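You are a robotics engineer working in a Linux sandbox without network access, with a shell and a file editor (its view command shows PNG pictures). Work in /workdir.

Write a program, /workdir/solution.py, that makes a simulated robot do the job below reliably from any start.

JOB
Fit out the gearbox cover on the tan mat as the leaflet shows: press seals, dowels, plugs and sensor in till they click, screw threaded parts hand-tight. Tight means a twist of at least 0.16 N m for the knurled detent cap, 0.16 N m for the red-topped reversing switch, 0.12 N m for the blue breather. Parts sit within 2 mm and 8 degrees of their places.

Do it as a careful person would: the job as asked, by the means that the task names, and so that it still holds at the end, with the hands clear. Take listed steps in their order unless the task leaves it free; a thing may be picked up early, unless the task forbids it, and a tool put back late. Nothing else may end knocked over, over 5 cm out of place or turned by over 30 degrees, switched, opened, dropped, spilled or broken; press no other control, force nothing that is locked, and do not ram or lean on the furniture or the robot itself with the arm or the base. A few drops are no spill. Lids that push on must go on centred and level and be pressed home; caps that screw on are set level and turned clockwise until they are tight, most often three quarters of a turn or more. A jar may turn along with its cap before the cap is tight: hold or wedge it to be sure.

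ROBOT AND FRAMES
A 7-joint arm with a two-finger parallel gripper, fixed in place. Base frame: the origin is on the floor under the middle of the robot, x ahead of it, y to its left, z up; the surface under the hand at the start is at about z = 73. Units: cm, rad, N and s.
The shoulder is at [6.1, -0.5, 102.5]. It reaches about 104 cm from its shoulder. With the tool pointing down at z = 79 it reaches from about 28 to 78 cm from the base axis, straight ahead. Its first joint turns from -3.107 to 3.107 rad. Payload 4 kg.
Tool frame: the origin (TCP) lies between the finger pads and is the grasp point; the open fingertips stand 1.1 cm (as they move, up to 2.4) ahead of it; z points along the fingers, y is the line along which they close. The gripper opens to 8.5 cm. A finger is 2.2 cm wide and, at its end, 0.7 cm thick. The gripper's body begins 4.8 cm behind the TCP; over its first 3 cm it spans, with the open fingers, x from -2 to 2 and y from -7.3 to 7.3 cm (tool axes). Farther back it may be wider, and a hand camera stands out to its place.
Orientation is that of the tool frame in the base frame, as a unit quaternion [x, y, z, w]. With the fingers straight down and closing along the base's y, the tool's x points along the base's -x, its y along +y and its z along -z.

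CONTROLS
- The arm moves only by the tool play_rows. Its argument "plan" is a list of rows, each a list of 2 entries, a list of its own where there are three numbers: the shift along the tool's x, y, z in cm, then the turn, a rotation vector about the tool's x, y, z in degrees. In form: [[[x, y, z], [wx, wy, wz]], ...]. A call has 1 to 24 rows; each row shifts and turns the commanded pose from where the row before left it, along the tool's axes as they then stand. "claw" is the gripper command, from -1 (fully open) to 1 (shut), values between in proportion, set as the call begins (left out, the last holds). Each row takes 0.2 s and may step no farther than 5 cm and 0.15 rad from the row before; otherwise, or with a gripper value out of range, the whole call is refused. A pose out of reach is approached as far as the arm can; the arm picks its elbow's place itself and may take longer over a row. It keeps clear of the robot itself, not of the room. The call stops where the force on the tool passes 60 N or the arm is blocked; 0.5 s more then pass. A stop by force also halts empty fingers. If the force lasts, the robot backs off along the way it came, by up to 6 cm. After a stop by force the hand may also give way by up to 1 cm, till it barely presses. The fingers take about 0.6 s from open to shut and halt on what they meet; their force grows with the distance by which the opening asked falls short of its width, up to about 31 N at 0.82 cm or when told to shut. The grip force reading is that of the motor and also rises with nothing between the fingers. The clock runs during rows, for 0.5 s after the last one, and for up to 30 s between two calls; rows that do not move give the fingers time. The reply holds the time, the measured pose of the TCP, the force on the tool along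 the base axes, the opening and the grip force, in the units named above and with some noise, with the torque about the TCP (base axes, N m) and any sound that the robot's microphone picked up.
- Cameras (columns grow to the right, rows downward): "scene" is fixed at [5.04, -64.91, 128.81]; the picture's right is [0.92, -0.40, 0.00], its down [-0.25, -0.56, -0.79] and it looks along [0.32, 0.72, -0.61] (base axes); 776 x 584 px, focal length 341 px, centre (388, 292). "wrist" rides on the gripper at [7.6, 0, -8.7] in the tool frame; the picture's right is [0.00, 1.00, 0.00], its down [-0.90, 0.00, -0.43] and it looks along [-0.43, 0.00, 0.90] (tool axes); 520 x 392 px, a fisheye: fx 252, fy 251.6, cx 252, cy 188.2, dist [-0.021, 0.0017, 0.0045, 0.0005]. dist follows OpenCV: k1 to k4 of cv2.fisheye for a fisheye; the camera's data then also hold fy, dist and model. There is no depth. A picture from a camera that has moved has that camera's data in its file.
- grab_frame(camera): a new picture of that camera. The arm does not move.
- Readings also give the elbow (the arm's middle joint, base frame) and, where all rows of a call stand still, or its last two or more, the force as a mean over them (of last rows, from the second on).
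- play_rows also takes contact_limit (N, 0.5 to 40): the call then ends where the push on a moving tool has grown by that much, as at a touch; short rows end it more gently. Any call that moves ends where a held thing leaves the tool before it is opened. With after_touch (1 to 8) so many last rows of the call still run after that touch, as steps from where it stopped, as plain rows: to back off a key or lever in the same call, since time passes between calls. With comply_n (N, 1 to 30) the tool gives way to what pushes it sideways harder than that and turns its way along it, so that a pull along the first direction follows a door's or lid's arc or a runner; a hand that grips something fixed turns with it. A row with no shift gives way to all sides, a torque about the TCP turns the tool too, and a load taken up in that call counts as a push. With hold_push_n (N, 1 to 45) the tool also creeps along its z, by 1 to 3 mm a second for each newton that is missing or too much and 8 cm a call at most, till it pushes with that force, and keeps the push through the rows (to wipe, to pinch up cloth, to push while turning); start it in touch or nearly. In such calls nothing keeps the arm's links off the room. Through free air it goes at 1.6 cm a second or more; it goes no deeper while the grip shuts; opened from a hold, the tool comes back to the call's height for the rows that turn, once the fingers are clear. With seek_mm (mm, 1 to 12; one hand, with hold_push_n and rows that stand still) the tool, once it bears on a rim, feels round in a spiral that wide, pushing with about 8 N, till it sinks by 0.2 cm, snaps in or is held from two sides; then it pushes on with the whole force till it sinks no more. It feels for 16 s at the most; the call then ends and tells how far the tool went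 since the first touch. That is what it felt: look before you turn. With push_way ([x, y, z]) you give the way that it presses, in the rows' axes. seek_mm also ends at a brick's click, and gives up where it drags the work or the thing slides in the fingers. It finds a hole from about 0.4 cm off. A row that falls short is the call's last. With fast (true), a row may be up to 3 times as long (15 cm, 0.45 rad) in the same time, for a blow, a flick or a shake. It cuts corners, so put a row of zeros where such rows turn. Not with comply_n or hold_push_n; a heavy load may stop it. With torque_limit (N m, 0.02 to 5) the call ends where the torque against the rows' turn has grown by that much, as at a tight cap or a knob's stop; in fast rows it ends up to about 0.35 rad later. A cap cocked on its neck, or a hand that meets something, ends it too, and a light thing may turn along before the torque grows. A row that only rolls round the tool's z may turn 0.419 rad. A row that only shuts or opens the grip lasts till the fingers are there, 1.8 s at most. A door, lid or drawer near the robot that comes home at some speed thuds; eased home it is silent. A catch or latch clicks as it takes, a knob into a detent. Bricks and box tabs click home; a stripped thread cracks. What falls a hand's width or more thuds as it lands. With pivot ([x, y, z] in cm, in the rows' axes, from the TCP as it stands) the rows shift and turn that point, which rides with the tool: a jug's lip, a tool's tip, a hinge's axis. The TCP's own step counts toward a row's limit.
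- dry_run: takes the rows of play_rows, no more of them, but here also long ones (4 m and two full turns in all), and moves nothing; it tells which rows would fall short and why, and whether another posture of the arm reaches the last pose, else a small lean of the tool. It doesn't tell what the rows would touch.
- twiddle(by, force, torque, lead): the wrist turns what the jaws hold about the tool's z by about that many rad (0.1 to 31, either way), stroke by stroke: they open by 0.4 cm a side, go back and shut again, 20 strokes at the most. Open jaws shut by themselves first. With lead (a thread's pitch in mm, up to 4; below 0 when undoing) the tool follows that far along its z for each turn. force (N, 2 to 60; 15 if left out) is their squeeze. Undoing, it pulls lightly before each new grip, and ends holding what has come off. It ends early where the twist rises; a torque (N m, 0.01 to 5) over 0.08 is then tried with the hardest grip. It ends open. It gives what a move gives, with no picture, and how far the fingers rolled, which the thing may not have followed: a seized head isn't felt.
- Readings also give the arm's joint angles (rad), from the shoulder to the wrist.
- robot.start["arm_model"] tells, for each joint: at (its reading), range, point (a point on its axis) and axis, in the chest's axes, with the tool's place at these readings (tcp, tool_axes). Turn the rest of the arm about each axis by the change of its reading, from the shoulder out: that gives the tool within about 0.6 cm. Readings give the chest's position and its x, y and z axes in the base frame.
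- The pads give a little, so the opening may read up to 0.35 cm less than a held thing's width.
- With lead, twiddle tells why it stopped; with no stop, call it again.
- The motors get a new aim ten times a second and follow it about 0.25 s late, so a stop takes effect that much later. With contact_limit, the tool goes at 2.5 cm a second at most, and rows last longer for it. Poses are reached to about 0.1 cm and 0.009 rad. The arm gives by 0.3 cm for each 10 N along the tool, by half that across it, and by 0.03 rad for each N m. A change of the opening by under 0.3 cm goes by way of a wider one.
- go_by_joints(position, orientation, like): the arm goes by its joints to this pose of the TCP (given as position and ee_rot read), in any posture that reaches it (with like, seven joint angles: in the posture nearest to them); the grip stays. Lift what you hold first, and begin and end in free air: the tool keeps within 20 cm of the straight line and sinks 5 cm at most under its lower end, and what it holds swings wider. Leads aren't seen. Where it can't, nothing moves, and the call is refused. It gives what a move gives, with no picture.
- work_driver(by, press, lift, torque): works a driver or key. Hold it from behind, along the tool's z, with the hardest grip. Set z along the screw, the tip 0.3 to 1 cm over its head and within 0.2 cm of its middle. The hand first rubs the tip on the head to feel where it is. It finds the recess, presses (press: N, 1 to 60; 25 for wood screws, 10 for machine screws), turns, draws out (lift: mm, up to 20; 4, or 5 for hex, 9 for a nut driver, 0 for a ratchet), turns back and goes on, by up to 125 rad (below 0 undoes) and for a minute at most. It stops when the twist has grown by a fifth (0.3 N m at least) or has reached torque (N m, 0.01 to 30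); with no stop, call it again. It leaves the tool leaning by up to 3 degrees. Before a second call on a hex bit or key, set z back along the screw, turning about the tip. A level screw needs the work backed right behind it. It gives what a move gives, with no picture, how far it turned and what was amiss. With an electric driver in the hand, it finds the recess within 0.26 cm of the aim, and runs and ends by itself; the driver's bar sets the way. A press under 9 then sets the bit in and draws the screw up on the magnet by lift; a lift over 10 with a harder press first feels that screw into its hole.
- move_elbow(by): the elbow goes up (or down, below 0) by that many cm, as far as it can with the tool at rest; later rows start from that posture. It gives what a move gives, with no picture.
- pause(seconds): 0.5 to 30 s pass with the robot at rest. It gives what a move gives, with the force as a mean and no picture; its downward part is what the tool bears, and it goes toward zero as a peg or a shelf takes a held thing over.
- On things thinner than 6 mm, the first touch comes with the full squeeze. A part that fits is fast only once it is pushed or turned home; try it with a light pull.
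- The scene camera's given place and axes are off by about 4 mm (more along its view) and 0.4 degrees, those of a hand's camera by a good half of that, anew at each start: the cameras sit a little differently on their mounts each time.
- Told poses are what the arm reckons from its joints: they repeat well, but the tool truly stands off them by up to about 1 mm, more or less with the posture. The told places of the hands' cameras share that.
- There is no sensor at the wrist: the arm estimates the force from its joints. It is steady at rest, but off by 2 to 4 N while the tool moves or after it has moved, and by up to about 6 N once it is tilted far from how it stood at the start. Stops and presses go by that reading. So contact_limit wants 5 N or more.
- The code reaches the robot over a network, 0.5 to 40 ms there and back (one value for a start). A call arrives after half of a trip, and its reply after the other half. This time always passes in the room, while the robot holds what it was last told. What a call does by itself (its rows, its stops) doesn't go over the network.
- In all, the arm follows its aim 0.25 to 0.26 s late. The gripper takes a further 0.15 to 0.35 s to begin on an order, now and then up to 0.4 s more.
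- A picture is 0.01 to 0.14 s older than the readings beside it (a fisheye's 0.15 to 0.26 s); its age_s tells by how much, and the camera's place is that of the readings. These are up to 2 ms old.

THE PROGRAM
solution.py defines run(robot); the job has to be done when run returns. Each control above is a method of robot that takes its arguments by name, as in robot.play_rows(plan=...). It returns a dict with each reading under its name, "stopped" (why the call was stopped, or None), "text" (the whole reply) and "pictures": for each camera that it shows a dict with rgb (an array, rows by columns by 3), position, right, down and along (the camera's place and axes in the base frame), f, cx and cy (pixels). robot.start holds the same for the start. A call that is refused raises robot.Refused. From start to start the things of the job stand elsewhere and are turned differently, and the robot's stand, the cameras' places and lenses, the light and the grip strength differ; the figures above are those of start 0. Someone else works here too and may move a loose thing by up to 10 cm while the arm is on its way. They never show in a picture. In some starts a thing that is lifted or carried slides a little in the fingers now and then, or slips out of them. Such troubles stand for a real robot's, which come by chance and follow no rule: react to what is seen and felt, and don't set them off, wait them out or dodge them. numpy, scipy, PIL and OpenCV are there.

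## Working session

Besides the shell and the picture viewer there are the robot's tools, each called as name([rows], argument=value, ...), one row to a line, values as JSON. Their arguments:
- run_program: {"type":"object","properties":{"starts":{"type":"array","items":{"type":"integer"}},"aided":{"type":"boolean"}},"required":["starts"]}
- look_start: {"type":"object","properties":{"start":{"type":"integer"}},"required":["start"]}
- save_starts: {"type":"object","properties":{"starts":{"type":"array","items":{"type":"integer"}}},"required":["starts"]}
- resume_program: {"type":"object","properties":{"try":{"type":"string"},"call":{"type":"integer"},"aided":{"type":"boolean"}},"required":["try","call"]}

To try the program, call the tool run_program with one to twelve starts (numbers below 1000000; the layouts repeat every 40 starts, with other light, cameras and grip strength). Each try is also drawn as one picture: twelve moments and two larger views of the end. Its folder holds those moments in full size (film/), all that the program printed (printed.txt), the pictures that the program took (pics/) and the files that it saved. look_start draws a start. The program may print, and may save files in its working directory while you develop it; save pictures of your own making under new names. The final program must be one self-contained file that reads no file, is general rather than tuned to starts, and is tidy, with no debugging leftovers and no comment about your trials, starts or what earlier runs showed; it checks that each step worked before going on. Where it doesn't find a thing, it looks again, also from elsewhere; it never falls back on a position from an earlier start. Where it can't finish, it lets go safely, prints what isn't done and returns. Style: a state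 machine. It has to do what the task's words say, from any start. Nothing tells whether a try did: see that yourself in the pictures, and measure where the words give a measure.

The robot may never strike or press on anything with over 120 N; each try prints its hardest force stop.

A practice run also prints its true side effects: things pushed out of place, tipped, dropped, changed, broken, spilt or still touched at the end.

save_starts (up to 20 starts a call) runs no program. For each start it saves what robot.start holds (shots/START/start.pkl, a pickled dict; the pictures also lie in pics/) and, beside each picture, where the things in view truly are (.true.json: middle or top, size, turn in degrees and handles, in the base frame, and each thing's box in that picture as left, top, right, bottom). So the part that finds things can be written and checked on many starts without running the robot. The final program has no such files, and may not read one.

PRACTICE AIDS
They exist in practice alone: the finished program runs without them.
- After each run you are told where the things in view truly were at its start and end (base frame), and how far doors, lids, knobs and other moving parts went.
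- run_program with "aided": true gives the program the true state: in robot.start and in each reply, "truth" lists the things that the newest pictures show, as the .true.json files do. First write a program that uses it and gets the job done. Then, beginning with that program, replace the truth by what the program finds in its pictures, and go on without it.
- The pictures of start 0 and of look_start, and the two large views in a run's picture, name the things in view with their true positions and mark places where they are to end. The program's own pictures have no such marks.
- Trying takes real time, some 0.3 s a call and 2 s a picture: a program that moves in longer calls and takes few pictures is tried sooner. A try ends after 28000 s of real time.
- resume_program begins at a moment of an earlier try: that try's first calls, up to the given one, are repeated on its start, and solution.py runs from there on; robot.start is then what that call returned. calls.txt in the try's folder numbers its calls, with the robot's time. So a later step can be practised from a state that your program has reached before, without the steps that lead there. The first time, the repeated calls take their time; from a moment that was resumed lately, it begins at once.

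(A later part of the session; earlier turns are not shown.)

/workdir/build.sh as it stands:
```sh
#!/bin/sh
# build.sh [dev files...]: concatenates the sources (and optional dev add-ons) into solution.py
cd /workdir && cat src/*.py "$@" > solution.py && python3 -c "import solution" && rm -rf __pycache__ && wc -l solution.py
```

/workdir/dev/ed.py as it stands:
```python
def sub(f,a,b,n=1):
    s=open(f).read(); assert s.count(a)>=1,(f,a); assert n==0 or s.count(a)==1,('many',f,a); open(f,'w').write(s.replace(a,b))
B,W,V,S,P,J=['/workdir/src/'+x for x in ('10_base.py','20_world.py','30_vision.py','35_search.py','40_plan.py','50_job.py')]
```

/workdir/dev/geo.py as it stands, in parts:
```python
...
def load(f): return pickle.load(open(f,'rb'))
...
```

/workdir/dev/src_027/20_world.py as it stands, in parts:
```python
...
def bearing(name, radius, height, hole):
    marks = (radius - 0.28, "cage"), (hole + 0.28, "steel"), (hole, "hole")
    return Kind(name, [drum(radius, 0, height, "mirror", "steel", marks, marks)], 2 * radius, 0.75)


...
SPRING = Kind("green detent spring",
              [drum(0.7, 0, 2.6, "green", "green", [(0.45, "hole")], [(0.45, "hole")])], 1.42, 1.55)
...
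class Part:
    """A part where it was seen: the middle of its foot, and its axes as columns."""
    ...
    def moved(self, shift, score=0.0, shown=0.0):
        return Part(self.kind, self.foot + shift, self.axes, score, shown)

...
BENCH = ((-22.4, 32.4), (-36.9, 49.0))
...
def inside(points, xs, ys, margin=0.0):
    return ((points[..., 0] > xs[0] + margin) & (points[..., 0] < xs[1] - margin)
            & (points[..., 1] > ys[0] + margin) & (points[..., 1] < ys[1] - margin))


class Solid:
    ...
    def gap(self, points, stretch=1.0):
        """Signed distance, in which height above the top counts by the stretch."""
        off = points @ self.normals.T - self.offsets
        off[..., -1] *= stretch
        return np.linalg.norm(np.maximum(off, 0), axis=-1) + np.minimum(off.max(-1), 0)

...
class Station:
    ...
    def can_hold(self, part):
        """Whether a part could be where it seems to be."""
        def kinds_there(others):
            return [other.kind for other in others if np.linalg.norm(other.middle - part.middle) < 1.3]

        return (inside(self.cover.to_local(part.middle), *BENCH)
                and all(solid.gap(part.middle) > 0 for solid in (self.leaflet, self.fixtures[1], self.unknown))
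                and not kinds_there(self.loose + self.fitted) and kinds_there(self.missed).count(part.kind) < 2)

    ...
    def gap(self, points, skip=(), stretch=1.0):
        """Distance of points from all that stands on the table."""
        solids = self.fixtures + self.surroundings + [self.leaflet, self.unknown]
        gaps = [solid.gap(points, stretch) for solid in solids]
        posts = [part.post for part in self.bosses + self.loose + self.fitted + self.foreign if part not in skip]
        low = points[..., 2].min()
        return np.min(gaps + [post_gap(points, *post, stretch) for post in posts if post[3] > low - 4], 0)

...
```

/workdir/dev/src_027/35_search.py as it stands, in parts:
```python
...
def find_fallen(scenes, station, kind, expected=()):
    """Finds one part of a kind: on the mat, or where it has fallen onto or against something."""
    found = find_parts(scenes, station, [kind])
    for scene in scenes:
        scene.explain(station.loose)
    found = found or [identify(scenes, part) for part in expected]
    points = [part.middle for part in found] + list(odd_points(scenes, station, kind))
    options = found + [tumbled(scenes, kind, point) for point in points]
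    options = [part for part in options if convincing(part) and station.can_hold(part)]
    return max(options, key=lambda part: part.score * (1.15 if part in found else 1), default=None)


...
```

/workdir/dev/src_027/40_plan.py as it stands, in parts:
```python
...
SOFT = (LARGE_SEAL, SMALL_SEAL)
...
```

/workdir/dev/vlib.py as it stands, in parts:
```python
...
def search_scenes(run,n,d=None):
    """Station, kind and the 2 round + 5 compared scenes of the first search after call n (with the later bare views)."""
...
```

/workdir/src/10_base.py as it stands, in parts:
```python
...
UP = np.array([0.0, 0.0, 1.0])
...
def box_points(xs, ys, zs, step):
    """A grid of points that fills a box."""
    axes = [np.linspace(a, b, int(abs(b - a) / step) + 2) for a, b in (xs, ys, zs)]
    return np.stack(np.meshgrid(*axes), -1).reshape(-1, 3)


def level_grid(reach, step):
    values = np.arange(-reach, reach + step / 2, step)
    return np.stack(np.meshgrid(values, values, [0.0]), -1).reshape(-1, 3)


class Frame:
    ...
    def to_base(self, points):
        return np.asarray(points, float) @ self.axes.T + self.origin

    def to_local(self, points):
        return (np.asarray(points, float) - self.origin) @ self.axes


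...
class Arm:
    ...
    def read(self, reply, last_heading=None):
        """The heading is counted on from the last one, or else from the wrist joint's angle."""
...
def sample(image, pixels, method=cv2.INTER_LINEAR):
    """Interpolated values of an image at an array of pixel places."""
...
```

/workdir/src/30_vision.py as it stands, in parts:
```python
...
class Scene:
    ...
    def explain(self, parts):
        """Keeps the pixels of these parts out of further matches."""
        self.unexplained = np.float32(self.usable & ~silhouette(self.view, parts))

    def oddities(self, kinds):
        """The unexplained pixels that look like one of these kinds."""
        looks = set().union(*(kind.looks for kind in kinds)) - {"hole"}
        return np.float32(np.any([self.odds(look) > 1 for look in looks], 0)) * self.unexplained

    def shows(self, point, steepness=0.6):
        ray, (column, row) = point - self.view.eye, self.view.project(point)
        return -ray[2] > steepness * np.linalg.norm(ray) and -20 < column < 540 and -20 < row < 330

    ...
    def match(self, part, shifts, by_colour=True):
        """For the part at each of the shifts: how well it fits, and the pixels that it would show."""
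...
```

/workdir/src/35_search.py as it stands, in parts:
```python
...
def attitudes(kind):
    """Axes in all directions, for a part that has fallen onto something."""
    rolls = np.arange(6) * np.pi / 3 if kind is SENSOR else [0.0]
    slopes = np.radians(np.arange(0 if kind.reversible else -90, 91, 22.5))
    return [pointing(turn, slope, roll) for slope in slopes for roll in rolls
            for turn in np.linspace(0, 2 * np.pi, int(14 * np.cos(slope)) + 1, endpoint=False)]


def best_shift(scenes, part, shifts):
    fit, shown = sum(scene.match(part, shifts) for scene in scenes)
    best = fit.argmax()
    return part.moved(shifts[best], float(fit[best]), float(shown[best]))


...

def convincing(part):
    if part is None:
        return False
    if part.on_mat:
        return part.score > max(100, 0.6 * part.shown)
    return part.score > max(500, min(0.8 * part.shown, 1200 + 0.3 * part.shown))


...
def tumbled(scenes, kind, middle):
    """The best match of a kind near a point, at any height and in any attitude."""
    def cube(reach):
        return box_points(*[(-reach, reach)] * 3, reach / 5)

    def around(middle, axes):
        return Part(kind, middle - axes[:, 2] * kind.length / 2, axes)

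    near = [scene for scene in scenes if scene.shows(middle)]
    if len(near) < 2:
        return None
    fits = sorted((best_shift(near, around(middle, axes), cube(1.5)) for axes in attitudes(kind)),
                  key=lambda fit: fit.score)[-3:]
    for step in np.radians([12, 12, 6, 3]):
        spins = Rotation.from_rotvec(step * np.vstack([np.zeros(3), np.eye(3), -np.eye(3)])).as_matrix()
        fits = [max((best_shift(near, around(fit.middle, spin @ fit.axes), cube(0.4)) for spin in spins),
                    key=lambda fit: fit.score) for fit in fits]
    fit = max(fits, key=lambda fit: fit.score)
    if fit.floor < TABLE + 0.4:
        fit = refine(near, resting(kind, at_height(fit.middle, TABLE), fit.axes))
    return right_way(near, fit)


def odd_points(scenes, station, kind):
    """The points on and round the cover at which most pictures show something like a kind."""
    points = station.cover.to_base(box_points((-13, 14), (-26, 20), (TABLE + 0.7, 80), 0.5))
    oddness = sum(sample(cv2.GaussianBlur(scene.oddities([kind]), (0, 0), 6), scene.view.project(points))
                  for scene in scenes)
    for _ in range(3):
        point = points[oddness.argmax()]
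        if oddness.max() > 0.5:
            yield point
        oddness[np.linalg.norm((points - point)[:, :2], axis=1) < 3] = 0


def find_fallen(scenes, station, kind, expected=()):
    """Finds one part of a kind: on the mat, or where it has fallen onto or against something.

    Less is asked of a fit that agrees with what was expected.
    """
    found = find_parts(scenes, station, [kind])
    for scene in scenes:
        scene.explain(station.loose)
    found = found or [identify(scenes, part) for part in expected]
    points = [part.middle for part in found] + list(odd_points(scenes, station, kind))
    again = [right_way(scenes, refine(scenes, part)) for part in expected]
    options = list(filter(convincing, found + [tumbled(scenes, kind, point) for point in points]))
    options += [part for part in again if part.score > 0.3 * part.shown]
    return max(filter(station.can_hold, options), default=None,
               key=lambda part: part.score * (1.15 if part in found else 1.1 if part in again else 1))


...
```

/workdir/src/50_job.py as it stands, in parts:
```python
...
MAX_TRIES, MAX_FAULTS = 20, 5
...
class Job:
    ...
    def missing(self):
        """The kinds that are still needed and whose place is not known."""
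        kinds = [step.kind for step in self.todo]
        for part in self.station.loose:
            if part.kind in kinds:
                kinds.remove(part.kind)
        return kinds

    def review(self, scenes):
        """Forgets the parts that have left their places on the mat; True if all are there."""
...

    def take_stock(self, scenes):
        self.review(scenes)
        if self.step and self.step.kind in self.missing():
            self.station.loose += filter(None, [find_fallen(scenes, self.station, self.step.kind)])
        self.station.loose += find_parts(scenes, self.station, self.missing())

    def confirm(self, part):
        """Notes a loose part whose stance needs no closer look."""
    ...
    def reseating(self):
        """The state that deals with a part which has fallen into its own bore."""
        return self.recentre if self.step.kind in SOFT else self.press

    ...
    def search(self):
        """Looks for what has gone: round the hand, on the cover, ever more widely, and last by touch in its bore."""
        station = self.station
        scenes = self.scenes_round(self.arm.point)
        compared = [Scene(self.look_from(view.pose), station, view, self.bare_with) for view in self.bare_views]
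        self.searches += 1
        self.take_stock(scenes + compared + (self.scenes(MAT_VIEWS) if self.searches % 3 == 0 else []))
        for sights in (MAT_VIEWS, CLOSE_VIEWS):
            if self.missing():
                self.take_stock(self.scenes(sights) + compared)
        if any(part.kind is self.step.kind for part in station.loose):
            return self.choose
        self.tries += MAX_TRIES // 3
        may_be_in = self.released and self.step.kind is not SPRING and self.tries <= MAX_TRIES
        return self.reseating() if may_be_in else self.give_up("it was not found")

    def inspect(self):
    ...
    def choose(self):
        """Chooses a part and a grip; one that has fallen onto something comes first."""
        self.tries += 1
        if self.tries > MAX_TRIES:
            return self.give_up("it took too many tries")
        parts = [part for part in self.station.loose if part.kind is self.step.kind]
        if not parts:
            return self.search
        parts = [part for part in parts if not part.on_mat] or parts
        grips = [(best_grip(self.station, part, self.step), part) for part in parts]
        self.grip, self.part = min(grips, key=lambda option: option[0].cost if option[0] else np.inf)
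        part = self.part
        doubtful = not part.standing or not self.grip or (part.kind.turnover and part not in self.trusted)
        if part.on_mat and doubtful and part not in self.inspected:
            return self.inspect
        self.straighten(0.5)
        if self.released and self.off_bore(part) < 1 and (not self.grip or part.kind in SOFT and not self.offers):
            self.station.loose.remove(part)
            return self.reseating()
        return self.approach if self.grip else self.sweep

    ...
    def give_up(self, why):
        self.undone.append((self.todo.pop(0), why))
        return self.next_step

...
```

View /tmp/a.png

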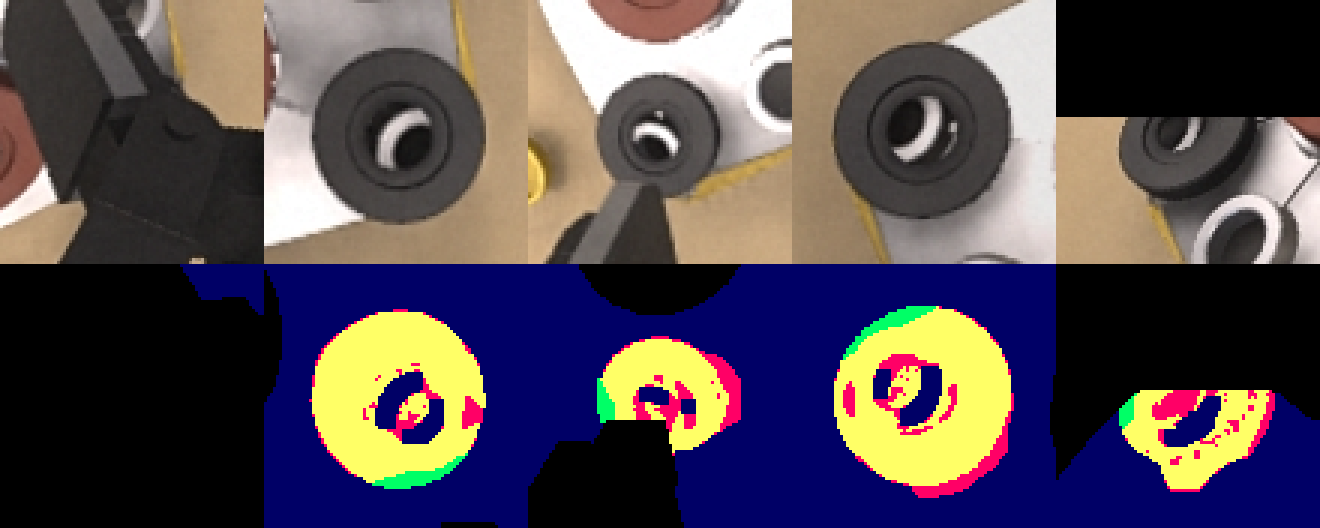

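```bash
cd /workdir; export OMP_NUM_THREADS=1; cat > /tmp/t2.py <<'E'
exec(open('/workdir/dev/vlib.py').read())
def show(t,p): print('  ',t,p and (p.middle.round(1).tolist(),p.axes[:,2].round(2).tolist(),round(p.score),round(p.shown)))
st,k,sc=search_scenes('027_start279',225); c=st.cover.to_base([-5.3,12,77.3])
for s in sc: s.explain(st.loose)
near=[s for s in sc if s.shows(c)]; print([s.shows(c) for s in sc],[ (st.cover.to_local(s.view.eye)).round(0).tolist() for s in near])
cube=lambda r: box_points(*[(-r,r)]*3,r/5)
around=lambda m,a: Part(k,m-a[:,2]*k.length/2,a)
fits=sorted((best_shift(near,around(c,a),cube(1.5)) for a in attitudes(k)),key=lambda f:f.score)[-3:]
for f in fits: show('first',f); show('  re',best_shift(near,f,cube(0.01)))
for dz in (0.5,0,-0.5,-1,-1.5,-2): show(dz,best_shift(near,around(c+dz*UP,np.eye(3)),level_grid(1.5,0.1)))
E
python /tmp/t2.py
```

```text
[np.False_, np.False_, np.True_, np.True_, np.True_, np.True_, np.True_] [[-1.0, -7.0, 96.0], [-1.0, 7.0, 96.0], [-2.0, -0.0, 102.0], [-1.0, 7.0, 96.0], [-1.0, -7.0, 96.0]]
   first ([48.7, 24.1, 75.8], [-0.19, 0.33, -0.92], 11904, 7740)
     re ([48.7, 24.1, 75.8], [-0.19, 0.33, -0.92], 10364, 6707)
   first ([48.7, 24.1, 75.8], [-0.38, 0.0, -0.92], 11972, 7747)
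     re ([48.7, 24.1, 75.8], [-0.38, 0.0, -0.92], 10283, 6716)
   first ([48.7, 24.1, 75.8], [0.0, 0.0, -1.0], 12052, 7626)
     re ([48.7, 24.1, 75.8], [0.0, 0.0, -1.0], 10290, 6624)
   0.5 ([49.5, 23.9, 77.8], [0.0, 0.0, 1.0], 11518, 7605)
   0 ([49.3, 23.9, 77.3], [0.0, 0.0, 1.0], 12091, 7395)
   -0.5 ([49.1, 24.0, 76.8], [0.0, 0.0, 1.0], 11568, 7155)
   -1 ([48.9, 24.0, 76.3], [0.0, 0.0, 1.0], 10948, 6966)
   -1.5 ([48.7, 24.1, 75.8], [0.0, 0.0, 1.0], 10410, 6754)
   -2 ([48.5, 24.1, 75.3], [0.0, 0.0, 1.0], 9861, 6573)
```

```bash
cd /workdir; export OMP_NUM_THREADS=1; cp /tmp/weak.pkl /tmp/weak_old.pkl; cat > /tmp/e.py <<'E'
exec(open('/workdir/dev/ed.py').read())
sub(S,'''    """The best match of a kind near a point, at any height and in any attitude."""
    def cube(reach):
        return box_points(*[(-reach, reach)] * 3, reach / 5)

    def around(middle, axes):
        return Part(kind, middle - axes[:, 2] * kind.length / 2, axes)

''','''    """The best match of a kind near a point, at any height and in any attitude.

    A shifted drawing keeps its size, so that each height is drawn anew.
    """
    def around(middle, axes):
        return Part(kind, middle - axes[:, 2] * kind.length / 2, axes)

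    def best(parts):
        return max((best_shift(near, part, level_grid(0.5, 0.1)) for part in parts), key=lambda fit: fit.score)

''')
sub(S,'''    fits = sorted((best_shift(near, around(middle, axes), cube(1.5)) for axes in attitudes(kind)),
                  key=lambda fit: fit.score)[-3:]
    for step in np.radians([12, 12, 6, 3]):
        spins = Rotation.from_rotvec(step * np.vstack([np.zeros(3), np.eye(3), -np.eye(3)])).as_matrix()
        fits = [max((best_shift(near, around(fit.middle, spin @ fit.axes), cube(0.4)) for spin in spins),
                    key=lambda fit: fit.score) for fit in fits]
''','''    sight = sum(scene.view.eye - middle for scene in near)
    cube = box_points(*[(-1.5, 1.5)] * 3, 0.3)
    fits = sorted((best_shift(near, around(middle, axes), cube) for axes in attitudes(kind)),
                  key=lambda fit: fit.score)[-3:]
    for step, rise in ((0.2, 0.8), (0.2, 0.4), (0.1, 0.2), (0.05, 0.1)):
        spins = Rotation.from_rotvec(step * np.vstack([np.zeros(3), np.eye(3), -np.eye(3)])).as_matrix()
        fits = [best(fit.moved(count * rise * sight / sight[2]) for count in range(-2, 3)) for fit in fits]
        fits = [best(around(fit.middle, spin @ fit.axes) for spin in spins) for fit in fits]
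''')
sub(S,'''    oddness = sum(sample(cv2.GaussianBlur(scene.oddities([kind])''','''    points = points[station.fixtures[1].gap(points) > 0.3]
    oddness = sum(sample(cv2.GaussianBlur(scene.oddities([kind])''')
E
python /tmp/e.py; python /tmp/t.py | head -3; (time python dev/ev_weak.py '027_*' '029_*' '024_*') 2>&1 | head -3
```

```text
[('large ball', [0.2, 8.8, 77.0]), ('large oil ', [0.2, 8.8, 77.5])] True True
[[50.5, 23.8, 76.6], [48.0, 26.2, 73.7], [47.7, 22.4, 76.6]]
   true ([49.3, 23.9, 77.3], [0.0, 0.0, 1.0], 12091, 7395, np.False_, True)
Still running in the background as job /tmp/bash_jobs.1000/abcff20d31aa (pid 29753).
```

```bash
cd /workdir; cat > /tmp/e.py <<'E'
exec(open('/workdir/dev/ed.py').read())
sub(S,"def convincing(part):","def convincing(part, strictness=1.0):")
sub(S,"return part.score > max(500, min(","return part.score > strictness * max(500, min(")
sub(S,"def find_fallen(scenes, station, kind, expected=()):","def find_fallen(scenes, station, kind, expected=(), strictness=1.0):")
sub(S,'''    options = list(filter(convincing, found + [tumbled(scenes, kind, point) for point in points]))
    options += [part for part in again if part.score > 0.3 * part.shown]
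''','''    options = found + [tumbled(scenes, kind, point) for point in points]
    options = [part for part in options if convincing(part, strictness)]
    options += [part for part in again if part.score > 0.3 * part.shown]
''')
sub(J,'''    def take_stock(self, scenes):
        self.review(scenes)
        if self.step and self.step.kind in self.missing():
            self.station.loose += filter(None, [find_fallen(scenes, self.station, self.step.kind)])
''','''    def take_stock(self, scenes):
        """Brings the list of loose parts up to date; a repeated search makes do with a fainter match."""
        self.review(scenes)
        if self.step and self.step.kind in self.missing():
            part = find_fallen(scenes, self.station, self.step.kind, strictness=0.5 if self.searches > 1 else 1.0)
            self.station.loose += [part] if part else []
''')
sub(J,'''        may_be_in = self.released and self.step.kind is not SPRING and self.tries <= MAX_TRIES
        return self.reseating() if may_be_in else self.give_up("it was not found")
''','''        if self.tries > MAX_TRIES:
            return self.give_up("it was not found")
        return self.reseating() if self.released and self.step.kind is not SPRING else self.search
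''')
E
python /tmp/e.py; cat > /tmp/cmp.py <<'E'
import pickle,numpy as np,sys
O,N=(pickle.load(open(f,'rb')) for f in ('/tmp/weak_old.pkl','/tmp/weak.pkl')); eo,en=[],[]
for o,n in zip(O,N):
    c=o[3]
    if not c or abs(c[0])>11 or abs(c[1])>22.5 or c[2]<74.55 and not (abs(c[0])<9.5 and abs(c[1])<15.5): continue
    b=[max(r[5],key=lambda f:f[1],default=None) for r in (o,n)]; e=[np.linalg.norm(np.array(f[5])-c) if f else 9 for f in b]
    eo.append(e[0]); en.append(e[1])
    if max(e)>0.7: print(o[0][1:3],o[0][9:],o[1],o[2][-12:],c,*(f and f"| {np.round(np.array(f[5])-c,1).tolist()} {f[1]}/{f[2]}" for f in b))
print(len(eo),'median',np.median(eo).round(2),np.median(en).round(2),'over .7',sum(np.array(eo)>.7),sum(np.array(en)>.7))
E
```

```text
(no output)
```

```bash
cd /workdir; python /tmp/cmp.py | sed 's/, /,/g'
```

```text
27 186 239 rge oil seal [0.4,9.2,78.0] | [-0.1,0.0,0.5] 5494/3141 None
27 192 43 ball bearing [6.3,12.1,76.0] | [-0.9,-0.4,1.0] 4109/4931 | [-0.4,-0.3,0.3] 4755/4458
27 192 1065 ow port plug [7.4,13.6,75.9] | [-0.4,-0.4,1.0] 5733/2578 | [-0.1,-0.2,0.4] 5936/2550
27 192 1202 ow port plug [1.3,4.7,77.0] | [-0.2,0.1,1.0] 8233/4445 | [-0.2,-0.1,1.1] 8246/4533
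27 275 140 all oil seal [3.2,2.0,77.9] None None
27 277 136 rge oil seal [0.2,8.9,77.9] None None
27 279 226 all oil seal [-5.3,12.0,77.3] None | [-0.1,0.1,0.1] 12164/7441
24 184 182 rge oil seal [0.2,9.2,78.1] | [-0.1,-0.1,0.5] 10338/3487 None
24 187 592 lue breather [10.7,-8.3,74.6] | [-0.9,-0.3,0.1] 5030/2691 | [-0.9,-0.3,0.1] 5047/2740
24 189 40 ball bearing [1.0,10.0,77.7] | [0.1,0.2,-1.1] 9243/8155 | [0.0,0.1,-0.4] 9391/8431
24 189 949 ow port plug [-2.9,3.5,77.1] | [0.0,-0.1,0.9] 10006/5241 | [-0.1,0.1,0.1] 9907/5254
24 190 277 all oil seal [4.7,1.5,77.8] | [-0.2,0.0,-0.1] 8985/4065 None
24 191 65 ball bearing [0.2,8.7,77.0] | [-9.6,-9.9,-1.6] 1080/3485 | [-9.6,-10.0,-1.6] 1096/3459
52 median 0.22 0.22 over .7 10 8
```

```bash
cd /workdir; export OMP_NUM_THREADS=1; cat > /tmp/e.py <<'E'
exec(open('/workdir/dev/ed.py').read())
sub(W,'''        """Whether a part could be where it seems to be."""''','''        """Whether a part could be where it seems to be; only a seal can share the place of a fitted bearing."""''')
sub(W,'''        return (inside(self.cover.to_local(part.middle), *BENCH)
''','''        fitted = [other for other in self.fitted if other.kind in SOFT or part.kind not in SOFT]
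        return (inside(self.cover.to_local(part.middle), *BENCH)
''')
sub(W,"and not kinds_there(self.loose + self.fitted) and","and not kinds_there(self.loose + fitted) and")
E
python /tmp/e.py; cat > /tmp/t3.py <<'E'
exec(open('/workdir/dev/vlib.py').read())
for run,n,s in (('027_start186',238,1),('024_start184',181,1),('024_start190',276,1),('029_start296',136,1),('029_start296',136,.5),('029_start301',114,1)):
    st,k,sc=search_scenes(run,n); t=time.process_time(); f=find_fallen(sc,st,k,strictness=s)
    print(run,k.name,s,f and (st.cover.to_local(f.middle).round(1),f.axes[:,2].round(2),round(f.score),round(f.shown)),round(time.process_time()-t))
E
python /tmp/t3.py; ./build.sh dev/trace.py
```

```text
027_start186 large oil seal 1 (array([ 0.3,  9.1, 77.8]), array([-0.09,  0.09,  0.99]), 6667, 2893) 14
024_start184 large oil seal 1 (array([ 0.1,  9.2, 78.2]), array([-0.19,  0.14,  0.97]), 10651, 3117) 16
024_start190 small oil seal 1 (array([ 4.5,  1.5, 77.2]), array([-0.35, -0.27,  0.9 ]), 8630, 4060) 13
029_start296 detent plunger 1 (array([-13.4,   2.7,  75. ]), array([-0.25,  0.34,  0.91]), 362, 281) 10
029_start296 detent plunger 0.5 (array([-2.7, -5.9, 78.2]), array([ 0.01, -0.01,  1.  ]), 846, 1228) 10
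029_start301 small oil seal 1 (array([-5.2,  2.1, 77. ]), array([ 0.13, -0.06,  0.99]), 15528, 11161) 15
2106 solution.py
```

run_program(starts=[296,301,306,307,308,309,310,311,312,313,314,317])

```text
start 296: the program ran to its end; ended at 884 s after 369 calls; force stops 0; side effects: none; picture: runs/030_start296/film.png
truly, at the start (base frame, cm): large ball bearing middle [34.8, 58.0, 73.8], turned -19.0 degrees; small ball bearing middle [78.7, 15.3, 73.7], turned -30.0 degrees; detent plunger middle [45.8, 12.3, 74.9], turned 105.0 degrees; green detent spring middle [44.7, 17.7, 74.3], turned 97.0 degrees; large oil seal middle [20.5, 51.4, 73.6], turned 39.0 degrees; small oil seal middle [53.6, 5.2, 73.6], turned -24.0 degrees; hollow dowel middle [31.4, 40.9, 74.1], turned 54.0 degrees; hollow dowel middle [32.7, 24.2, 74.1], turned -30.0 degrees; yellow port plug middle [39.0, 22.6, 73.8], turned -82.0 degrees; yellow port plug middle [24.0, 39.2, 73.8], turned -171.0 degrees; yellow port plug middle [35.7, 16.9, 73.8], turned 107.0 degrees; knurled detent cap middle [28.4, 33.3, 74.3], turned -136.0 degrees; black speed sensor middle [69.7, 0.1, 75.2], turned -83.0 degrees; red-topped reversing switch middle [70.3, 7.9, 74.6], turned 57.0 degrees; blue breather middle [74.6, 11.7, 74.7], turned -65.0 degrees; gearbox cover leaflet middle [64.0, 46.9, 86.3], turned -43.0 degrees
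truly, at the end (base frame, cm): large ball bearing middle [45.0, 36.2, 77.0], turned -40.0 degrees; small ball bearing middle [52.4, 33.3, 76.9], turned -9.0 degrees; large oil seal middle [45.0, 36.2, 77.5], turned 8.0 degrees; small oil seal middle [52.3, 33.4, 77.5], turned -26.0 degrees; hollow dowel middle [64.2, 25.0, 77.3], turned 17.0 degrees; hollow dowel middle [38.0, 34.7, 77.3], turned -26.0 degrees; yellow port plug middle [51.2, 38.7, 77.3], turned -46.0 degrees; yellow port plug middle [46.1, 27.4, 77.3], turned 113.0 degrees; yellow port plug middle [41.9, 30.5, 77.3], turned 119.0 degrees; knurled detent cap middle [57.8, 30.1, 79.2], turned -158.0 degrees; black speed sensor middle [51.8, 25.4, 78.6], turned -45.0 degrees; red-topped reversing switch middle [55.3, 18.2, 78.4], turned 86.0 degrees; blue breather middle [58.8, 23.7, 78.8], turned -45.0 degrees; gearbox cover leaflet middle [64.0, 46.9, 86.3], turned -43.0 degrees
All parts are fitted.

start 301: the program ran to its end; ended at 980 s after 421 calls; force stops 0; side effects: none; picture: runs/030_start301/film.png
truly, at the start (base frame, cm): large ball bearing middle [40.6, 49.2, 73.8], turned -58.0 degrees; small ball bearing middle [52.6, -15.3, 73.7], turned 54.0 degrees; detent plunger middle [46.5, 3.3, 74.9], turned -1.0 degrees; green detent spring middle [51.5, 36.9, 74.3], turned 37.0 degrees; large oil seal middle [68.4, 45.5, 73.6], turned -130.0 degrees; small oil seal middle [41.0, 20.9, 73.6], turned -44.0 degrees; hollow dowel middle [63.9, 38.5, 74.1], turned -128.0 degrees; hollow dowel middle [40.9, -4.1, 74.1], turned 83.0 degrees; yellow port plug middle [39.5, 29.6, 73.8], turned 163.0 degrees; yellow port plug middle [40.4, 37.3, 73.8], turned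 -117.0 degrees; yellow port plug middle [51.3, 50.4, 73.8], turned 147.0 degrees; knurled detent cap middle [56.5, 37.2, 74.3], turned -108.0 degrees; black speed sensor middle [70.2, -14.2, 75.2], turned 80.0 degrees; red-topped reversing switch middle [42.3, 9.5, 74.6], turned 54.0 degrees; blue breather middle [36.4, 9.5, 74.7], turned 163.0 degrees; gearbox cover leaflet middle [78.6, 18.5, 86.3], turned -90.0 degrees
truly, at the end (base frame, cm): large ball bearing middle [57.4, 23.8, 77.0], turned -89.0 degrees; large oil seal middle [57.4, 23.8, 77.5], turned -143.0 degrees; small oil seal middle [60.6, 16.6, 77.5], turned -37.0 degrees; hollow dowel middle [51.4, 27.7, 77.3], turned -131.0 degrees; hollow dowel middle [63.0, 2.3, 77.3], turned 91.0 degrees; yellow port plug middle [63.6, 21.2, 77.3], turned 142.0 degrees; yellow port plug middle [51.2, 22.0, 77.3], turned -140.0 degrees; yellow port plug middle [52.0, 16.8, 77.3], turned 45.0 degrees; knurled detent cap middle [62.2, 10.4, 79.2], turned -136.0 degrees; black speed sensor middle [54.6, 11.4, 78.6], turned -90.0 degrees; red-topped reversing switch middle [52.0, 3.8, 78.4], turned 71.0 degrees; blue breather middle [58.4, 5.2, 78.8], turned 157.0 degrees; gearbox cover leaflet middle [78.6, 18.5, 86.3], turned -90.0 degrees
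All parts are fitted.

start 306: the program ran to its end; ended at 982 s after 413 calls; force stops 0; side effects: none; picture: runs/030_start306/film.png
truly, at the start (base frame, cm): large ball bearing middle [49.0, 66.6, 73.8], turned 150.0 degrees; small ball bearing middle [42.4, 27.0, 73.7], turned -74.0 degrees; detent plunger middle [64.1, 5.1, 74.9], turned 128.0 degrees; green detent spring middle [65.2, 20.8, 74.3], turned 17.0 degrees; large oil seal middle [38.3, 59.0, 73.6], turned 1.0 degrees; small oil seal middle [71.9, 11.3, 73.6], turned -47.0 degrees; hollow dowel middle [44.4, 32.5, 74.1], turned 122.0 degrees; hollow dowel middle [62.9, 17.3, 74.1], turned 157.0 degrees; yellow port plug middle [33.0, 41.9, 73.8], turned -149.0 degrees; yellow port plug middle [25.3, 50.3, 73.8], turned 37.0 degrees; yellow port plug middle [53.7, 21.0, 73.8], turned -56.0 degrees; knurled detent cap middle [34.4, 49.0, 74.3], turned -35.0 degrees; black speed sensor middle [49.2, 31.0, 75.2], turned -74.0 degrees; red-topped reversing switch middle [88.8, 25.5, 74.6], turned 119.0 degrees; blue breather middle [64.8, 12.9, 74.7], turned -123.0 degrees
truly, at the end (base frame, cm): large ball bearing middle [52.1, 43.3, 77.0], turned 116.0 degrees; small ball bearing middle [59.4, 40.4, 76.9], turned -75.0 degrees; large oil seal middle [52.0, 43.3, 77.5], turned -15.0 degrees; small oil seal middle [59.4, 40.4, 77.5], turned -31.0 degrees; hollow dowel middle [45.1, 41.8, 77.3], turned 128.0 degrees; hollow dowel middle [71.2, 32.0, 77.3], turned 173.0 degrees; yellow port plug middle [48.9, 37.6, 77.3], turned -167.0 degrees; yellow port plug middle [53.2, 34.5, 77.3], turned -42.0 degrees; yellow port plug middle [58.3, 45.8, 77.3], turned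 -8.0 degrees; knurled detent cap middle [64.9, 37.2, 79.2], turned -56.0 degrees; black speed sensor middle [58.8, 32.5, 78.6], turned -45.0 degrees; red-topped reversing switch middle [62.4, 25.3, 78.4], turned 150.0 degrees; blue breather middle [65.9, 30.8, 78.8], turned -100.0 degrees; gearbox cover leaflet middle [74.7, 51.1, 86.3], turned -44.0 degrees
All parts are fitted.

start 307: the program ran to its end; ended at 868 s after 349 calls; force stops 0; side effects: none; picture: runs/030_start307/film.png
truly, at the start (base frame, cm): large ball bearing middle [30.4, 37.8, 73.8], turned 68.0 degrees; small ball bearing middle [54.9, 5.5, 73.7], turned 16.0 degrees; detent plunger middle [41.9, 16.4, 74.9], turned -3.0 degrees; green detent spring middle [36.6, 25.1, 74.3], turned -61.0 degrees; large oil seal middle [25.0, 54.7, 73.6], turned 167.0 degrees; small oil seal middle [60.1, 0.7, 73.6], turned -165.0 degrees; hollow dowel middle [38.3, 42.7, 74.1], turned -124.0 degrees; hollow dowel middle [71.0, 14.6, 74.1], turned 34.0 degrees; yellow port plug middle [30.7, 47.5, 73.8], turned 43.0 degrees; yellow port plug middle [20.7, 42.0, 73.8], turned -4.0 degrees; yellow port plug middle [43.6, 22.4, 73.8], turned 102.0 degrees; knurled detent cap middle [35.9, 55.3, 74.3], turned -87.0 degrees; black speed sensor middle [30.5, 24.1, 75.2], turned 52.0 degrees; red-topped reversing switch middle [47.0, 13.8, 74.6], turned 176.0 degrees; blue breather middle [71.2, 6.2, 74.7], turned -1.0 degrees; bronze planet bush middle [8.5, 50.9, 74.2], turned 170.0 degrees
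truly, at the end (base frame, cm): large ball bearing middle [45.0, 36.2, 77.0], turned 54.0 degrees; small ball bearing middle [52.4, 33.3, 76.9], turned 44.0 degrees; large oil seal middle [45.0, 36.2, 77.5], turned 109.0 degrees; small oil seal middle [52.3, 33.4, 77.5], turned -163.0 degrees; hollow dowel middle [38.0, 34.7, 77.3], turned 151.0 degrees; hollow dowel middle [64.2, 24.9, 77.3], turned 103.0 degrees; yellow port plug middle [51.2, 38.7, 77.3], turned 62.0 degrees; yellow port plug middle [41.9, 30.5, 77.3], turned -36.0 degrees; yellow port plug middle [46.1, 27.4, 77.3], turned 45.0 degrees; knurled detent cap middle [57.8, 30.1, 79.2], turned -119.0 degrees; black speed sensor middle [51.8, 25.4, 78.6], turned -45.0 degrees; red-topped reversing switch middle [55.3, 18.2, 78.4], turned -169.0 degrees; blue breather middle [58.8, 23.7, 78.8], turned 23.0 degrees; gearbox cover leaflet middle [67.5, 44.0, 86.3], turned -46.0 degrees
All parts are fitted.

start 308: the program ran to its end; ended at 953 s after 401 calls; force stops 0; side effects: none; picture: runs/030_start308/film.png
truly, at the start (base frame, cm): large ball bearing middle [36.5, 58.5, 73.8], turned 159.0 degrees; small ball bearing middle [49.2, 19.9, 73.7], turned 178.0 degrees; detent plunger middle [90.1, 23.1, 74.9], turned 55.0 degrees; green detent spring middle [47.0, 46.9, 74.3], turned -159.0 degrees; large oil seal middle [33.0, 33.4, 73.6], turned 48.0 degrees; small oil seal middle [69.6, 0.5, 73.6], turned -171.0 degrees; hollow dowel middle [34.4, 44.2, 74.1], turned -146.0 degrees; hollow dowel middle [45.1, 15.8, 74.1], turned 95.0 degrees; yellow port plug middle [46.5, 56.4, 73.8], turned 63.0 degrees; yellow port plug middle [33.5, 50.6, 73.8], turned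 -105.0 degrees; yellow port plug middle [43.7, 51.2, 73.8], turned 71.0 degrees; knurled detent cap middle [40.9, 43.4, 74.3], turned -75.0 degrees; black speed sensor middle [59.0, 3.7, 75.2], turned -74.0 degrees; red-topped reversing switch middle [54.6, 11.1, 74.6], turned 31.0 degrees; blue breather middle [71.0, 18.3, 74.1], turned -108.0 degrees; bronze planet bush middle [15.6, 50.9, 74.2], turned 170.0 degrees
truly, at the end (base frame, cm): large ball bearing middle [52.1, 36.2, 77.0], turned 133.0 degrees; small ball bearing middle [59.4, 33.3, 76.9], turned -170.0 degrees; large oil seal middle [52.1, 36.2, 77.5], turned 33.0 degrees; small oil seal middle [59.4, 33.4, 77.5], turned -152.0 degrees; hollow dowel middle [71.2, 25.0, 77.3], turned 177.0 degrees; hollow dowel middle [45.0, 34.7, 77.3], turned 117.0 degrees; yellow port plug middle [53.2, 27.4, 77.3], turned -6.0 degrees; yellow port plug middle [48.9, 30.5, 77.3], turned -132.0 degrees; yellow port plug middle [58.3, 38.7, 77.3], turned 84.0 degrees; knurled detent cap middle [64.9, 30.1, 79.2], turned -95.0 degrees; black speed sensor middle [58.8, 25.4, 78.6], turned -45.0 degrees; red-topped reversing switch middle [62.4, 18.2, 78.4], turned 25.0 degrees; blue breather middle [65.9, 23.7, 78.8], turned 171.0 degrees; gearbox cover leaflet middle [75.7, 43.6, 86.3], turned -46.0 degrees
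All parts are fitted.

start 309: the program ran to its end; ended at 910 s after 385 calls; force stops 0; side effects: none; picture: runs/030_start309/film.png
truly, at the start (base frame, cm): large ball bearing middle [32.0, 39.9, 73.8], turned -117.0 degrees; small ball bearing middle [64.1, -5.7, 73.7], turned 156.0 degrees; detent plunger middle [84.7, 12.3, 74.9], turned -49.0 degrees; green detent spring middle [42.4, 20.8, 74.3], turned -70.0 degrees; large oil seal middle [34.2, 26.3, 73.6], turned -84.0 degrees; small oil seal middle [79.2, 7.1, 73.6], turned 108.0 degrees; hollow dowel middle [55.1, 8.7, 74.1], turned 41.0 degrees; hollow dowel middle [40.5, 30.9, 74.1], turned -10.0 degrees; yellow port plug middle [27.2, 34.0, 73.8], turned 33.0 degrees; yellow port plug middle [43.7, 39.7, 73.8], turned 48.0 degrees; yellow port plug middle [64.6, 4.3, 73.8], turned 60.0 degrees; knurled detent cap middle [49.0, 61.1, 74.3], turned -160.0 degrees; black speed sensor middle [75.5, 14.9, 75.2], turned 21.0 degrees; red-topped reversing switch middle [51.7, 5.4, 74.6], turned 62.0 degrees; blue breather middle [72.1, -1.5, 74.7], turned 26.0 degrees; gearbox cover leaflet middle [73.3, 37.9, 86.3], turned -44.0 degrees
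truly, at the end (base frame, cm): large ball bearing middle [52.0, 29.1, 77.0], turned -144.0 degrees; small ball bearing middle [59.4, 26.3, 76.9], turned -177.0 degrees; large oil seal middle [52.0, 29.1, 77.5], turned -94.0 degrees; small oil seal middle [59.4, 26.3, 77.5], turned 156.0 degrees; hollow dowel middle [45.1, 27.7, 77.3], turned 50.0 degrees; hollow dowel middle [71.2, 17.9, 77.3], turned 26.0 degrees; yellow port plug middle [48.9, 23.5, 77.3], turned 3.0 degrees; yellow port plug middle [58.3, 31.7, 77.4], turned 63.0 degrees; yellow port plug middle [53.2, 20.4, 77.3], turned 78.0 degrees; knurled detent cap middle [64.9, 23.0, 79.2], turned 158.0 degrees; black speed sensor middle [58.8, 18.4, 78.6], turned -45.0 degrees; red-topped reversing switch middle [62.4, 11.2, 78.4], turned 79.0 degrees; blue breather middle [65.9, 16.7, 78.8], turned 48.0 degrees; gearbox cover leaflet middle [73.3, 37.9, 86.3], turned -44.0 degrees
All parts are fitted.

start 310: the program ran to its end; ended at 921 s after 403 calls; force stops 0; side effects: none; picture: runs/030_start310/film.png
truly, at the start (base frame, cm): large ball bearing middle [25.1, 46.3, 73.8], turned -110.0 degrees; small ball bearing middle [55.4, 5.2, 73.7], turned -97.0 degrees; detent plunger middle [57.8, 0.2, 74.9], turned 65.0 degrees; green detent spring middle [25.4, 29.6, 74.3], turned -60.0 degrees; large oil seal middle [26.3, 59.7, 73.6], turned -155.0 degrees; small oil seal middle [65.3, 6.2, 73.6], turned -153.0 degrees; hollow dowel middle [42.4, 11.6, 74.1], turned 39.0 degrees; hollow dowel middle [68.6, 16.8, 74.1], turned 51.0 degrees; yellow port plug middle [12.3, 50.0, 73.8], turned -177.0 degrees; yellow port plug middle [22.9, 26.1, 73.8], turned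 -48.0 degrees; yellow port plug middle [18.3, 32.0, 73.8], turned -70.0 degrees; knurled detent cap middle [36.8, 62.3, 74.3], turned -121.0 degrees; black speed sensor middle [36.0, 16.6, 75.2], turned -15.0 degrees; red-topped reversing switch middle [57.5, 19.4, 74.6], turned 41.0 degrees; blue breather middle [76.0, 27.6, 74.7], turned -40.0 degrees; bronze planet bush middle [1.4, 50.9, 74.2], turned 170.0 degrees
truly, at the end (base frame, cm): large ball bearing middle [37.9, 36.2, 77.0], turned -133.0 degrees; small ball bearing middle [45.2, 33.4, 76.9], turned 9.0 degrees; large oil seal middle [37.9, 36.2, 77.5], turned -178.0 degrees; small oil seal middle [45.3, 33.4, 77.5], turned 112.0 degrees; hollow dowel middle [30.9, 34.7, 77.3], turned 74.0 degrees; hollow dowel middle [57.1, 25.0, 77.3], turned 63.0 degrees; yellow port plug middle [39.0, 27.4, 77.3], turned 96.0 degrees; yellow port plug middle [44.1, 38.7, 77.3], turned -42.0 degrees; yellow port plug middle [34.8, 30.5, 77.3], turned -93.0 degrees; knurled detent cap middle [50.8, 30.1, 79.2], turned 175.0 degrees; black speed sensor middle [44.7, 25.4, 78.6], turned -45.0 degrees; red-topped reversing switch middle [48.2, 18.2, 78.4], turned 74.0 degrees; blue breather middle [51.8, 23.7, 78.8], turned -106.0 degrees; gearbox cover leaflet middle [58.4, 46.0, 86.3], turned -44.0 degrees
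All parts are fitted.

start 311: the program ran to its end; ended at 914 s after 384 calls; force stops 0; side effects: none; picture: runs/030_start311/film.png
truly, at the start (base frame, cm): large ball bearing middle [51.6, 39.1, 73.8], turned 69.0 degrees; small ball bearing middle [55.1, 2.5, 73.7], turned -168.0 degrees; detent plunger middle [44.1, 15.1, 74.9], turned 32.0 degrees; green detent spring middle [32.5, 26.5, 74.3], turned -127.0 degrees; large oil seal middle [38.6, 30.7, 73.6], turned -52.0 degrees; small oil seal middle [85.4, -1.1, 73.6], turned -94.0 degrees; hollow dowel middle [30.1, 37.9, 74.1], turned -124.0 degrees; hollow dowel middle [48.4, 13.3, 74.1], turned 72.0 degrees; yellow port plug middle [46.8, 33.2, 73.8], turned 128.0 degrees; yellow port plug middle [33.1, 19.9, 73.8], turned 97.0 degrees; yellow port plug middle [60.2, -1.5, 73.8], turned 139.0 degrees; knurled detent cap middle [37.7, 45.2, 74.3], turned -143.0 degrees; black speed sensor middle [55.6, 11.2, 75.2], turned -140.0 degrees; red-topped reversing switch middle [46.0, 9.4, 74.6], turned -120.0 degrees; blue breather middle [77.4, -7.1, 74.7], turned 171.0 degrees
truly, at the end (base frame, cm): large ball bearing middle [55.6, 25.6, 77.0], turned 51.0 degrees; small ball bearing middle [62.9, 22.8, 76.9], turned -150.0 degrees; large oil seal middle [55.6, 25.6, 77.5], turned -72.0 degrees; small oil seal middle [62.9, 22.8, 77.5], turned -98.0 degrees; hollow dowel middle [74.8, 14.3, 77.3], turned -171.0 degrees; hollow dowel middle [48.6, 24.1, 77.3], turned 87.0 degrees; yellow port plug middle [56.7, 16.8, 77.3], turned 77.0 degrees; yellow port plug middle [52.5, 19.9, 77.3], turned 97.0 degrees; yellow port plug middle [61.8, 28.1, 77.3], turned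 -146.0 degrees; knurled detent cap middle [68.5, 19.5, 79.2], turned -178.0 degrees; black speed sensor middle [62.4, 14.8, 78.6], turned -45.0 degrees; red-topped reversing switch middle [65.9, 7.6, 78.4], turned -167.0 degrees; blue breather middle [69.4, 13.1, 78.8], turned 179.0 degrees; gearbox cover leaflet middle [76.8, 34.3, 86.3], turned -45.0 degrees
All parts are fitted.

start 312: the program ran to its end; ended at 945 s after 389 calls; force stops 0; side effects: none; picture: runs/030_start312/film.png
truly, at the start (base frame, cm): large ball bearing middle [45.1, 44.7, 73.8], turned 176.0 degrees; small ball bearing middle [39.9, 14.0, 73.7], turned -55.0 degrees; detent plunger middle [69.3, 3.7, 74.9], turned -159.0 degrees; green detent spring middle [33.4, 23.1, 74.3], turned 110.0 degrees; large oil seal middle [30.5, 44.4, 73.6], turned -10.0 degrees; small oil seal middle [62.9, -2.1, 73.6], turned -53.0 degrees; hollow dowel middle [39.5, 59.8, 74.1], turned 34.0 degrees; hollow dowel middle [75.2, 7.9, 74.1], turned -13.0 degrees; yellow port plug middle [27.8, 35.7, 73.8], turned 119.0 degrees; yellow port plug middle [44.8, 9.3, 73.8], turned 79.0 degrees; yellow port plug middle [30.9, 27.1, 73.8], turned -178.0 degrees; knurled detent cap middle [34.7, 33.2, 74.3], turned -131.0 degrees; black speed sensor middle [80.1, 17.1, 75.2], turned 136.0 degrees; red-topped reversing switch middle [53.2, 5.9, 74.6], turned 175.0 degrees; blue breather middle [49.8, 13.8, 74.7], turned -45.0 degrees; bronze planet bush middle [12.0, 47.4, 74.2], turned 170.0 degrees
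truly, at the end (base frame, cm): large ball bearing middle [48.5, 32.6, 77.0], turned 111.0 degrees; small ball bearing middle [55.8, 29.8, 76.9], turned -34.0 degrees; large oil seal middle [48.5, 32.7, 77.5], turned -39.0 degrees; small oil seal middle [55.9, 29.8, 77.5], turned -37.0 degrees; hollow dowel middle [67.7, 21.4, 77.3], turned -12.0 degrees; hollow dowel middle [41.5, 31.2, 77.3], turned 30.0 degrees; yellow port plug middle [49.6, 23.9, 77.3], turned 59.0 degrees; yellow port plug middle [54.7, 35.2, 77.3], turned 126.0 degrees; yellow port plug middle [45.4, 27.0, 77.3], turned 155.0 degrees; knurled detent cap middle [61.4, 26.6, 79.2], turned -114.0 degrees; black speed sensor middle [55.3, 21.9, 78.6], turned -45.0 degrees; red-topped reversing switch middle [58.8, 14.7, 78.4], turned -155.0 degrees; blue breather middle [62.4, 20.2, 78.8], turned -38.0 degrees; gearbox cover leaflet middle [67.5, 44.1, 86.3], turned -45.0 degrees
All parts are fitted.

start 313: the program ran to its end; ended at 1039 s after 463 calls; force stops 0; side effects: none; picture: runs/030_start313/film.png
truly, at the start (base frame, cm): large ball bearing middle [48.4, 56.4, 73.8], turned -162.0 degrees; small ball bearing middle [59.6, 16.2, 73.7], turned -76.0 degrees; detent plunger middle [85.2, 27.6, 74.9], turned 54.0 degrees; green detent spring middle [53.7, 20.6, 74.3], turned 20.0 degrees; large oil seal middle [38.8, 54.8, 73.6], turned -49.0 degrees; small oil seal middle [81.2, 18.7, 73.6], turned 136.0 degrees; hollow dowel middle [27.5, 40.8, 74.1], turned 153.0 degrees; hollow dowel middle [36.3, 33.0, 74.1], turned -84.0 degrees; yellow port plug middle [28.1, 47.7, 73.8], turned 19.0 degrees; yellow port plug middle [34.4, 39.3, 73.8],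 turned 31.0 degrees; yellow port plug middle [20.5, 51.2, 73.8], turned 29.0 degrees; knurled detent cap middle [49.6, 71.2, 74.3], turned 143.0 degrees; black speed sensor middle [64.7, 5.6, 75.2], turned -28.0 degrees; red-topped reversing switch middle [66.9, 23.3, 74.6], turned -158.0 degrees; blue breather middle [87.9, 22.6, 74.7], turned -50.0 degrees
truly, at the end (base frame, cm): large ball bearing middle [52.1, 43.2, 77.0], turned 159.0 degrees; small ball bearing middle [59.4, 40.4, 76.9], turned -55.0 degrees; large oil seal middle [52.1, 43.3, 77.5], turned -66.0 degrees; small oil seal middle [59.4, 40.4, 77.5], turned 142.0 degrees; hollow dowel middle [71.2, 32.0, 77.3], turned 121.0 degrees; hollow dowel middle [45.0, 41.8, 77.3], turned -78.0 degrees; yellow port plug middle [48.9, 37.6, 77.3], turned -6.0 degrees; yellow port plug middle [58.3, 45.8, 77.3], turned 33.0 degrees; yellow port plug middle [53.2, 34.5, 77.3], turned -54.0 degrees; knurled detent cap middle [64.9, 37.2, 79.2], turned 106.0 degrees; black speed sensor middle [58.8, 32.5, 78.6], turned -45.0 degrees; red-topped reversing switch middle [62.4, 25.3, 78.4], turned -90.0 degrees; blue breather middle [65.9, 30.8, 78.8], turned -46.0 degrees; gearbox cover leaflet middle [73.5, 53.2, 86.3], turned -45.0 degrees
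All parts are fitted.

start 314: the program ran to its end; ended at 1293 s after 549 calls; force stops 0; side effects: none; picture: runs/030_start314/film.png
truly, at the start (base frame, cm): large ball bearing middle [30.7, 55.7, 73.8], turned 10.0 degrees; small ball bearing middle [73.8, 11.1, 73.7], turned 148.0 degrees; detent plunger middle [74.7, 30.7, 74.9], turned -150.0 degrees; green detent spring middle [44.9, 27.6, 74.3], turned 70.0 degrees; large oil seal middle [35.5, 64.4, 73.6], turned 32.0 degrees; small oil seal middle [59.8, 15.9, 73.6], turned -28.0 degrees; hollow dowel middle [44.0, 54.5, 74.1], turned -168.0 degrees; hollow dowel middle [67.9, 10.2, 74.1], turned -57.0 degrees; yellow port plug middle [44.2, 66.1, 73.8], turned 34.0 degrees; yellow port plug middle [36.0, 50.8, 73.8], turned 8.0 degrees; yellow port plug middle [48.2, 56.7, 73.8], turned 76.0 degrees; knurled detent cap middle [26.8, 46.9, 74.3], turned -120.0 degrees; black speed sensor middle [51.9, 17.9, 75.2], turned 128.0 degrees; red-topped reversing switch middle [71.0, 4.5, 74.6], turned 103.0 degrees; blue breather middle [48.0, 21.0, 74.7], turned 42.0 degrees
truly, at the end (base frame, cm): large ball bearing middle [52.0, 43.3, 77.0], turned -33.0 degrees; small ball bearing middle [59.4, 40.4, 76.9], turned 14.0 degrees; large oil seal middle [52.1, 43.3, 77.5], turned 9.0 degrees; small oil seal middle [59.4, 40.4, 77.5], turned -34.0 degrees; hollow dowel middle [71.2, 32.0, 77.3], turned 169.0 degrees; hollow dowel middle [45.1, 41.8, 77.3], turned -11.0 degrees; yellow port plug middle [53.2, 34.5, 77.3], turned -51.0 degrees; yellow port plug middle [48.9, 37.6, 77.3], turned -15.0 degrees; yellow port plug middle [58.3, 45.8, 77.3], turned 92.0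 degrees; knurled detent cap middle [64.9, 37.2, 79.2], turned -154.0 degrees; black speed sensor middle [58.8, 32.5, 78.6], turned -46.0 degrees; red-topped reversing switch middle [62.4, 25.3, 78.4], turned -31.0 degrees; blue breather middle [65.9, 30.8, 78.8], turned 105.0 degrees; gearbox cover leaflet middle [73.2, 53.5, 86.3], turned -45.0 degrees
All parts are fitted.

start 317: the program ran to its end; ended at 1173 s after 495 calls; force stops 0; side effects: none; picture: runs/030_start317/film.png
truly, at the start (base frame, cm): large ball bearing middle [49.5, 69.2, 73.8], turned 137.0 degrees; small ball bearing middle [63.8, 13.8, 73.7], turned -118.0 degrees; detent plunger middle [41.8, 34.5, 74.9], turned 144.0 degrees; green detent spring middle [74.2, 16.7, 74.3], turned 13.0 degrees; large oil seal middle [23.1, 59.2, 73.6], turned -56.0 degrees; small oil seal middle [67.4, 6.7, 73.6], turned -27.0 degrees; hollow dowel middle [43.7, 56.0, 74.1], turned 52.0 degrees; hollow dowel middle [76.0, 19.7, 74.1], turned -141.0 degrees; yellow port plug middle [42.1, 28.4, 73.8], turned -177.0 degrees; yellow port plug middle [33.3, 60.1, 73.8], turned 72.0 degrees; yellow port plug middle [55.8, 13.5, 73.8], turned 114.0 degrees; knurled detent cap middle [47.4, 75.8, 74.3], turned -19.0 degrees; black speed sensor middle [48.5, 23.7, 75.2], turned 98.0 degrees; red-topped reversing switch middle [82.2, 22.7, 74.6], turned -98.0 degrees; blue breather middle [58.6, 18.8, 74.7], turned -85.0 degrees; bronze planet bush middle [12.0, 61.5, 74.2], turned 170.0 degrees
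truly, at the end (base frame, cm): large ball bearing middle [48.5, 46.8, 77.0], turned 154.0 degrees; small ball bearing middle [55.9, 44.0, 76.9], turned -81.0 degrees; large oil seal middle [48.5, 46.8, 77.5], turned -81.0 degrees; small oil seal middle [55.9, 44.0, 77.5], turned -129.0 degrees; hollow dowel middle [41.5, 45.3, 77.3], turned 45.0 degrees; hollow dowel middle [67.7, 35.6, 77.3], turned 111.0 degrees; yellow port plug middle [54.7, 49.3, 77.3], turned -155.0 degrees; yellow port plug middle [45.4, 41.1, 77.3], turned 55.0 degrees; yellow port plug middle [49.6, 38.0, 77.3], turned 96.0 degrees; knurled detent cap middle [61.4, 40.7, 79.2], turned -56.0 degrees; black speed sensor middle [55.3, 36.1, 78.6], turned -45.0 degrees; red-topped reversing switch middle [58.8, 28.8, 78.4], turned -85.0 degrees; blue breather middle [62.4, 34.4, 78.8], turned -69.0 degrees; gearbox cover leaflet middle [71.2, 54.4, 86.3], turned -43.0 degrees
All parts are fitted.
```

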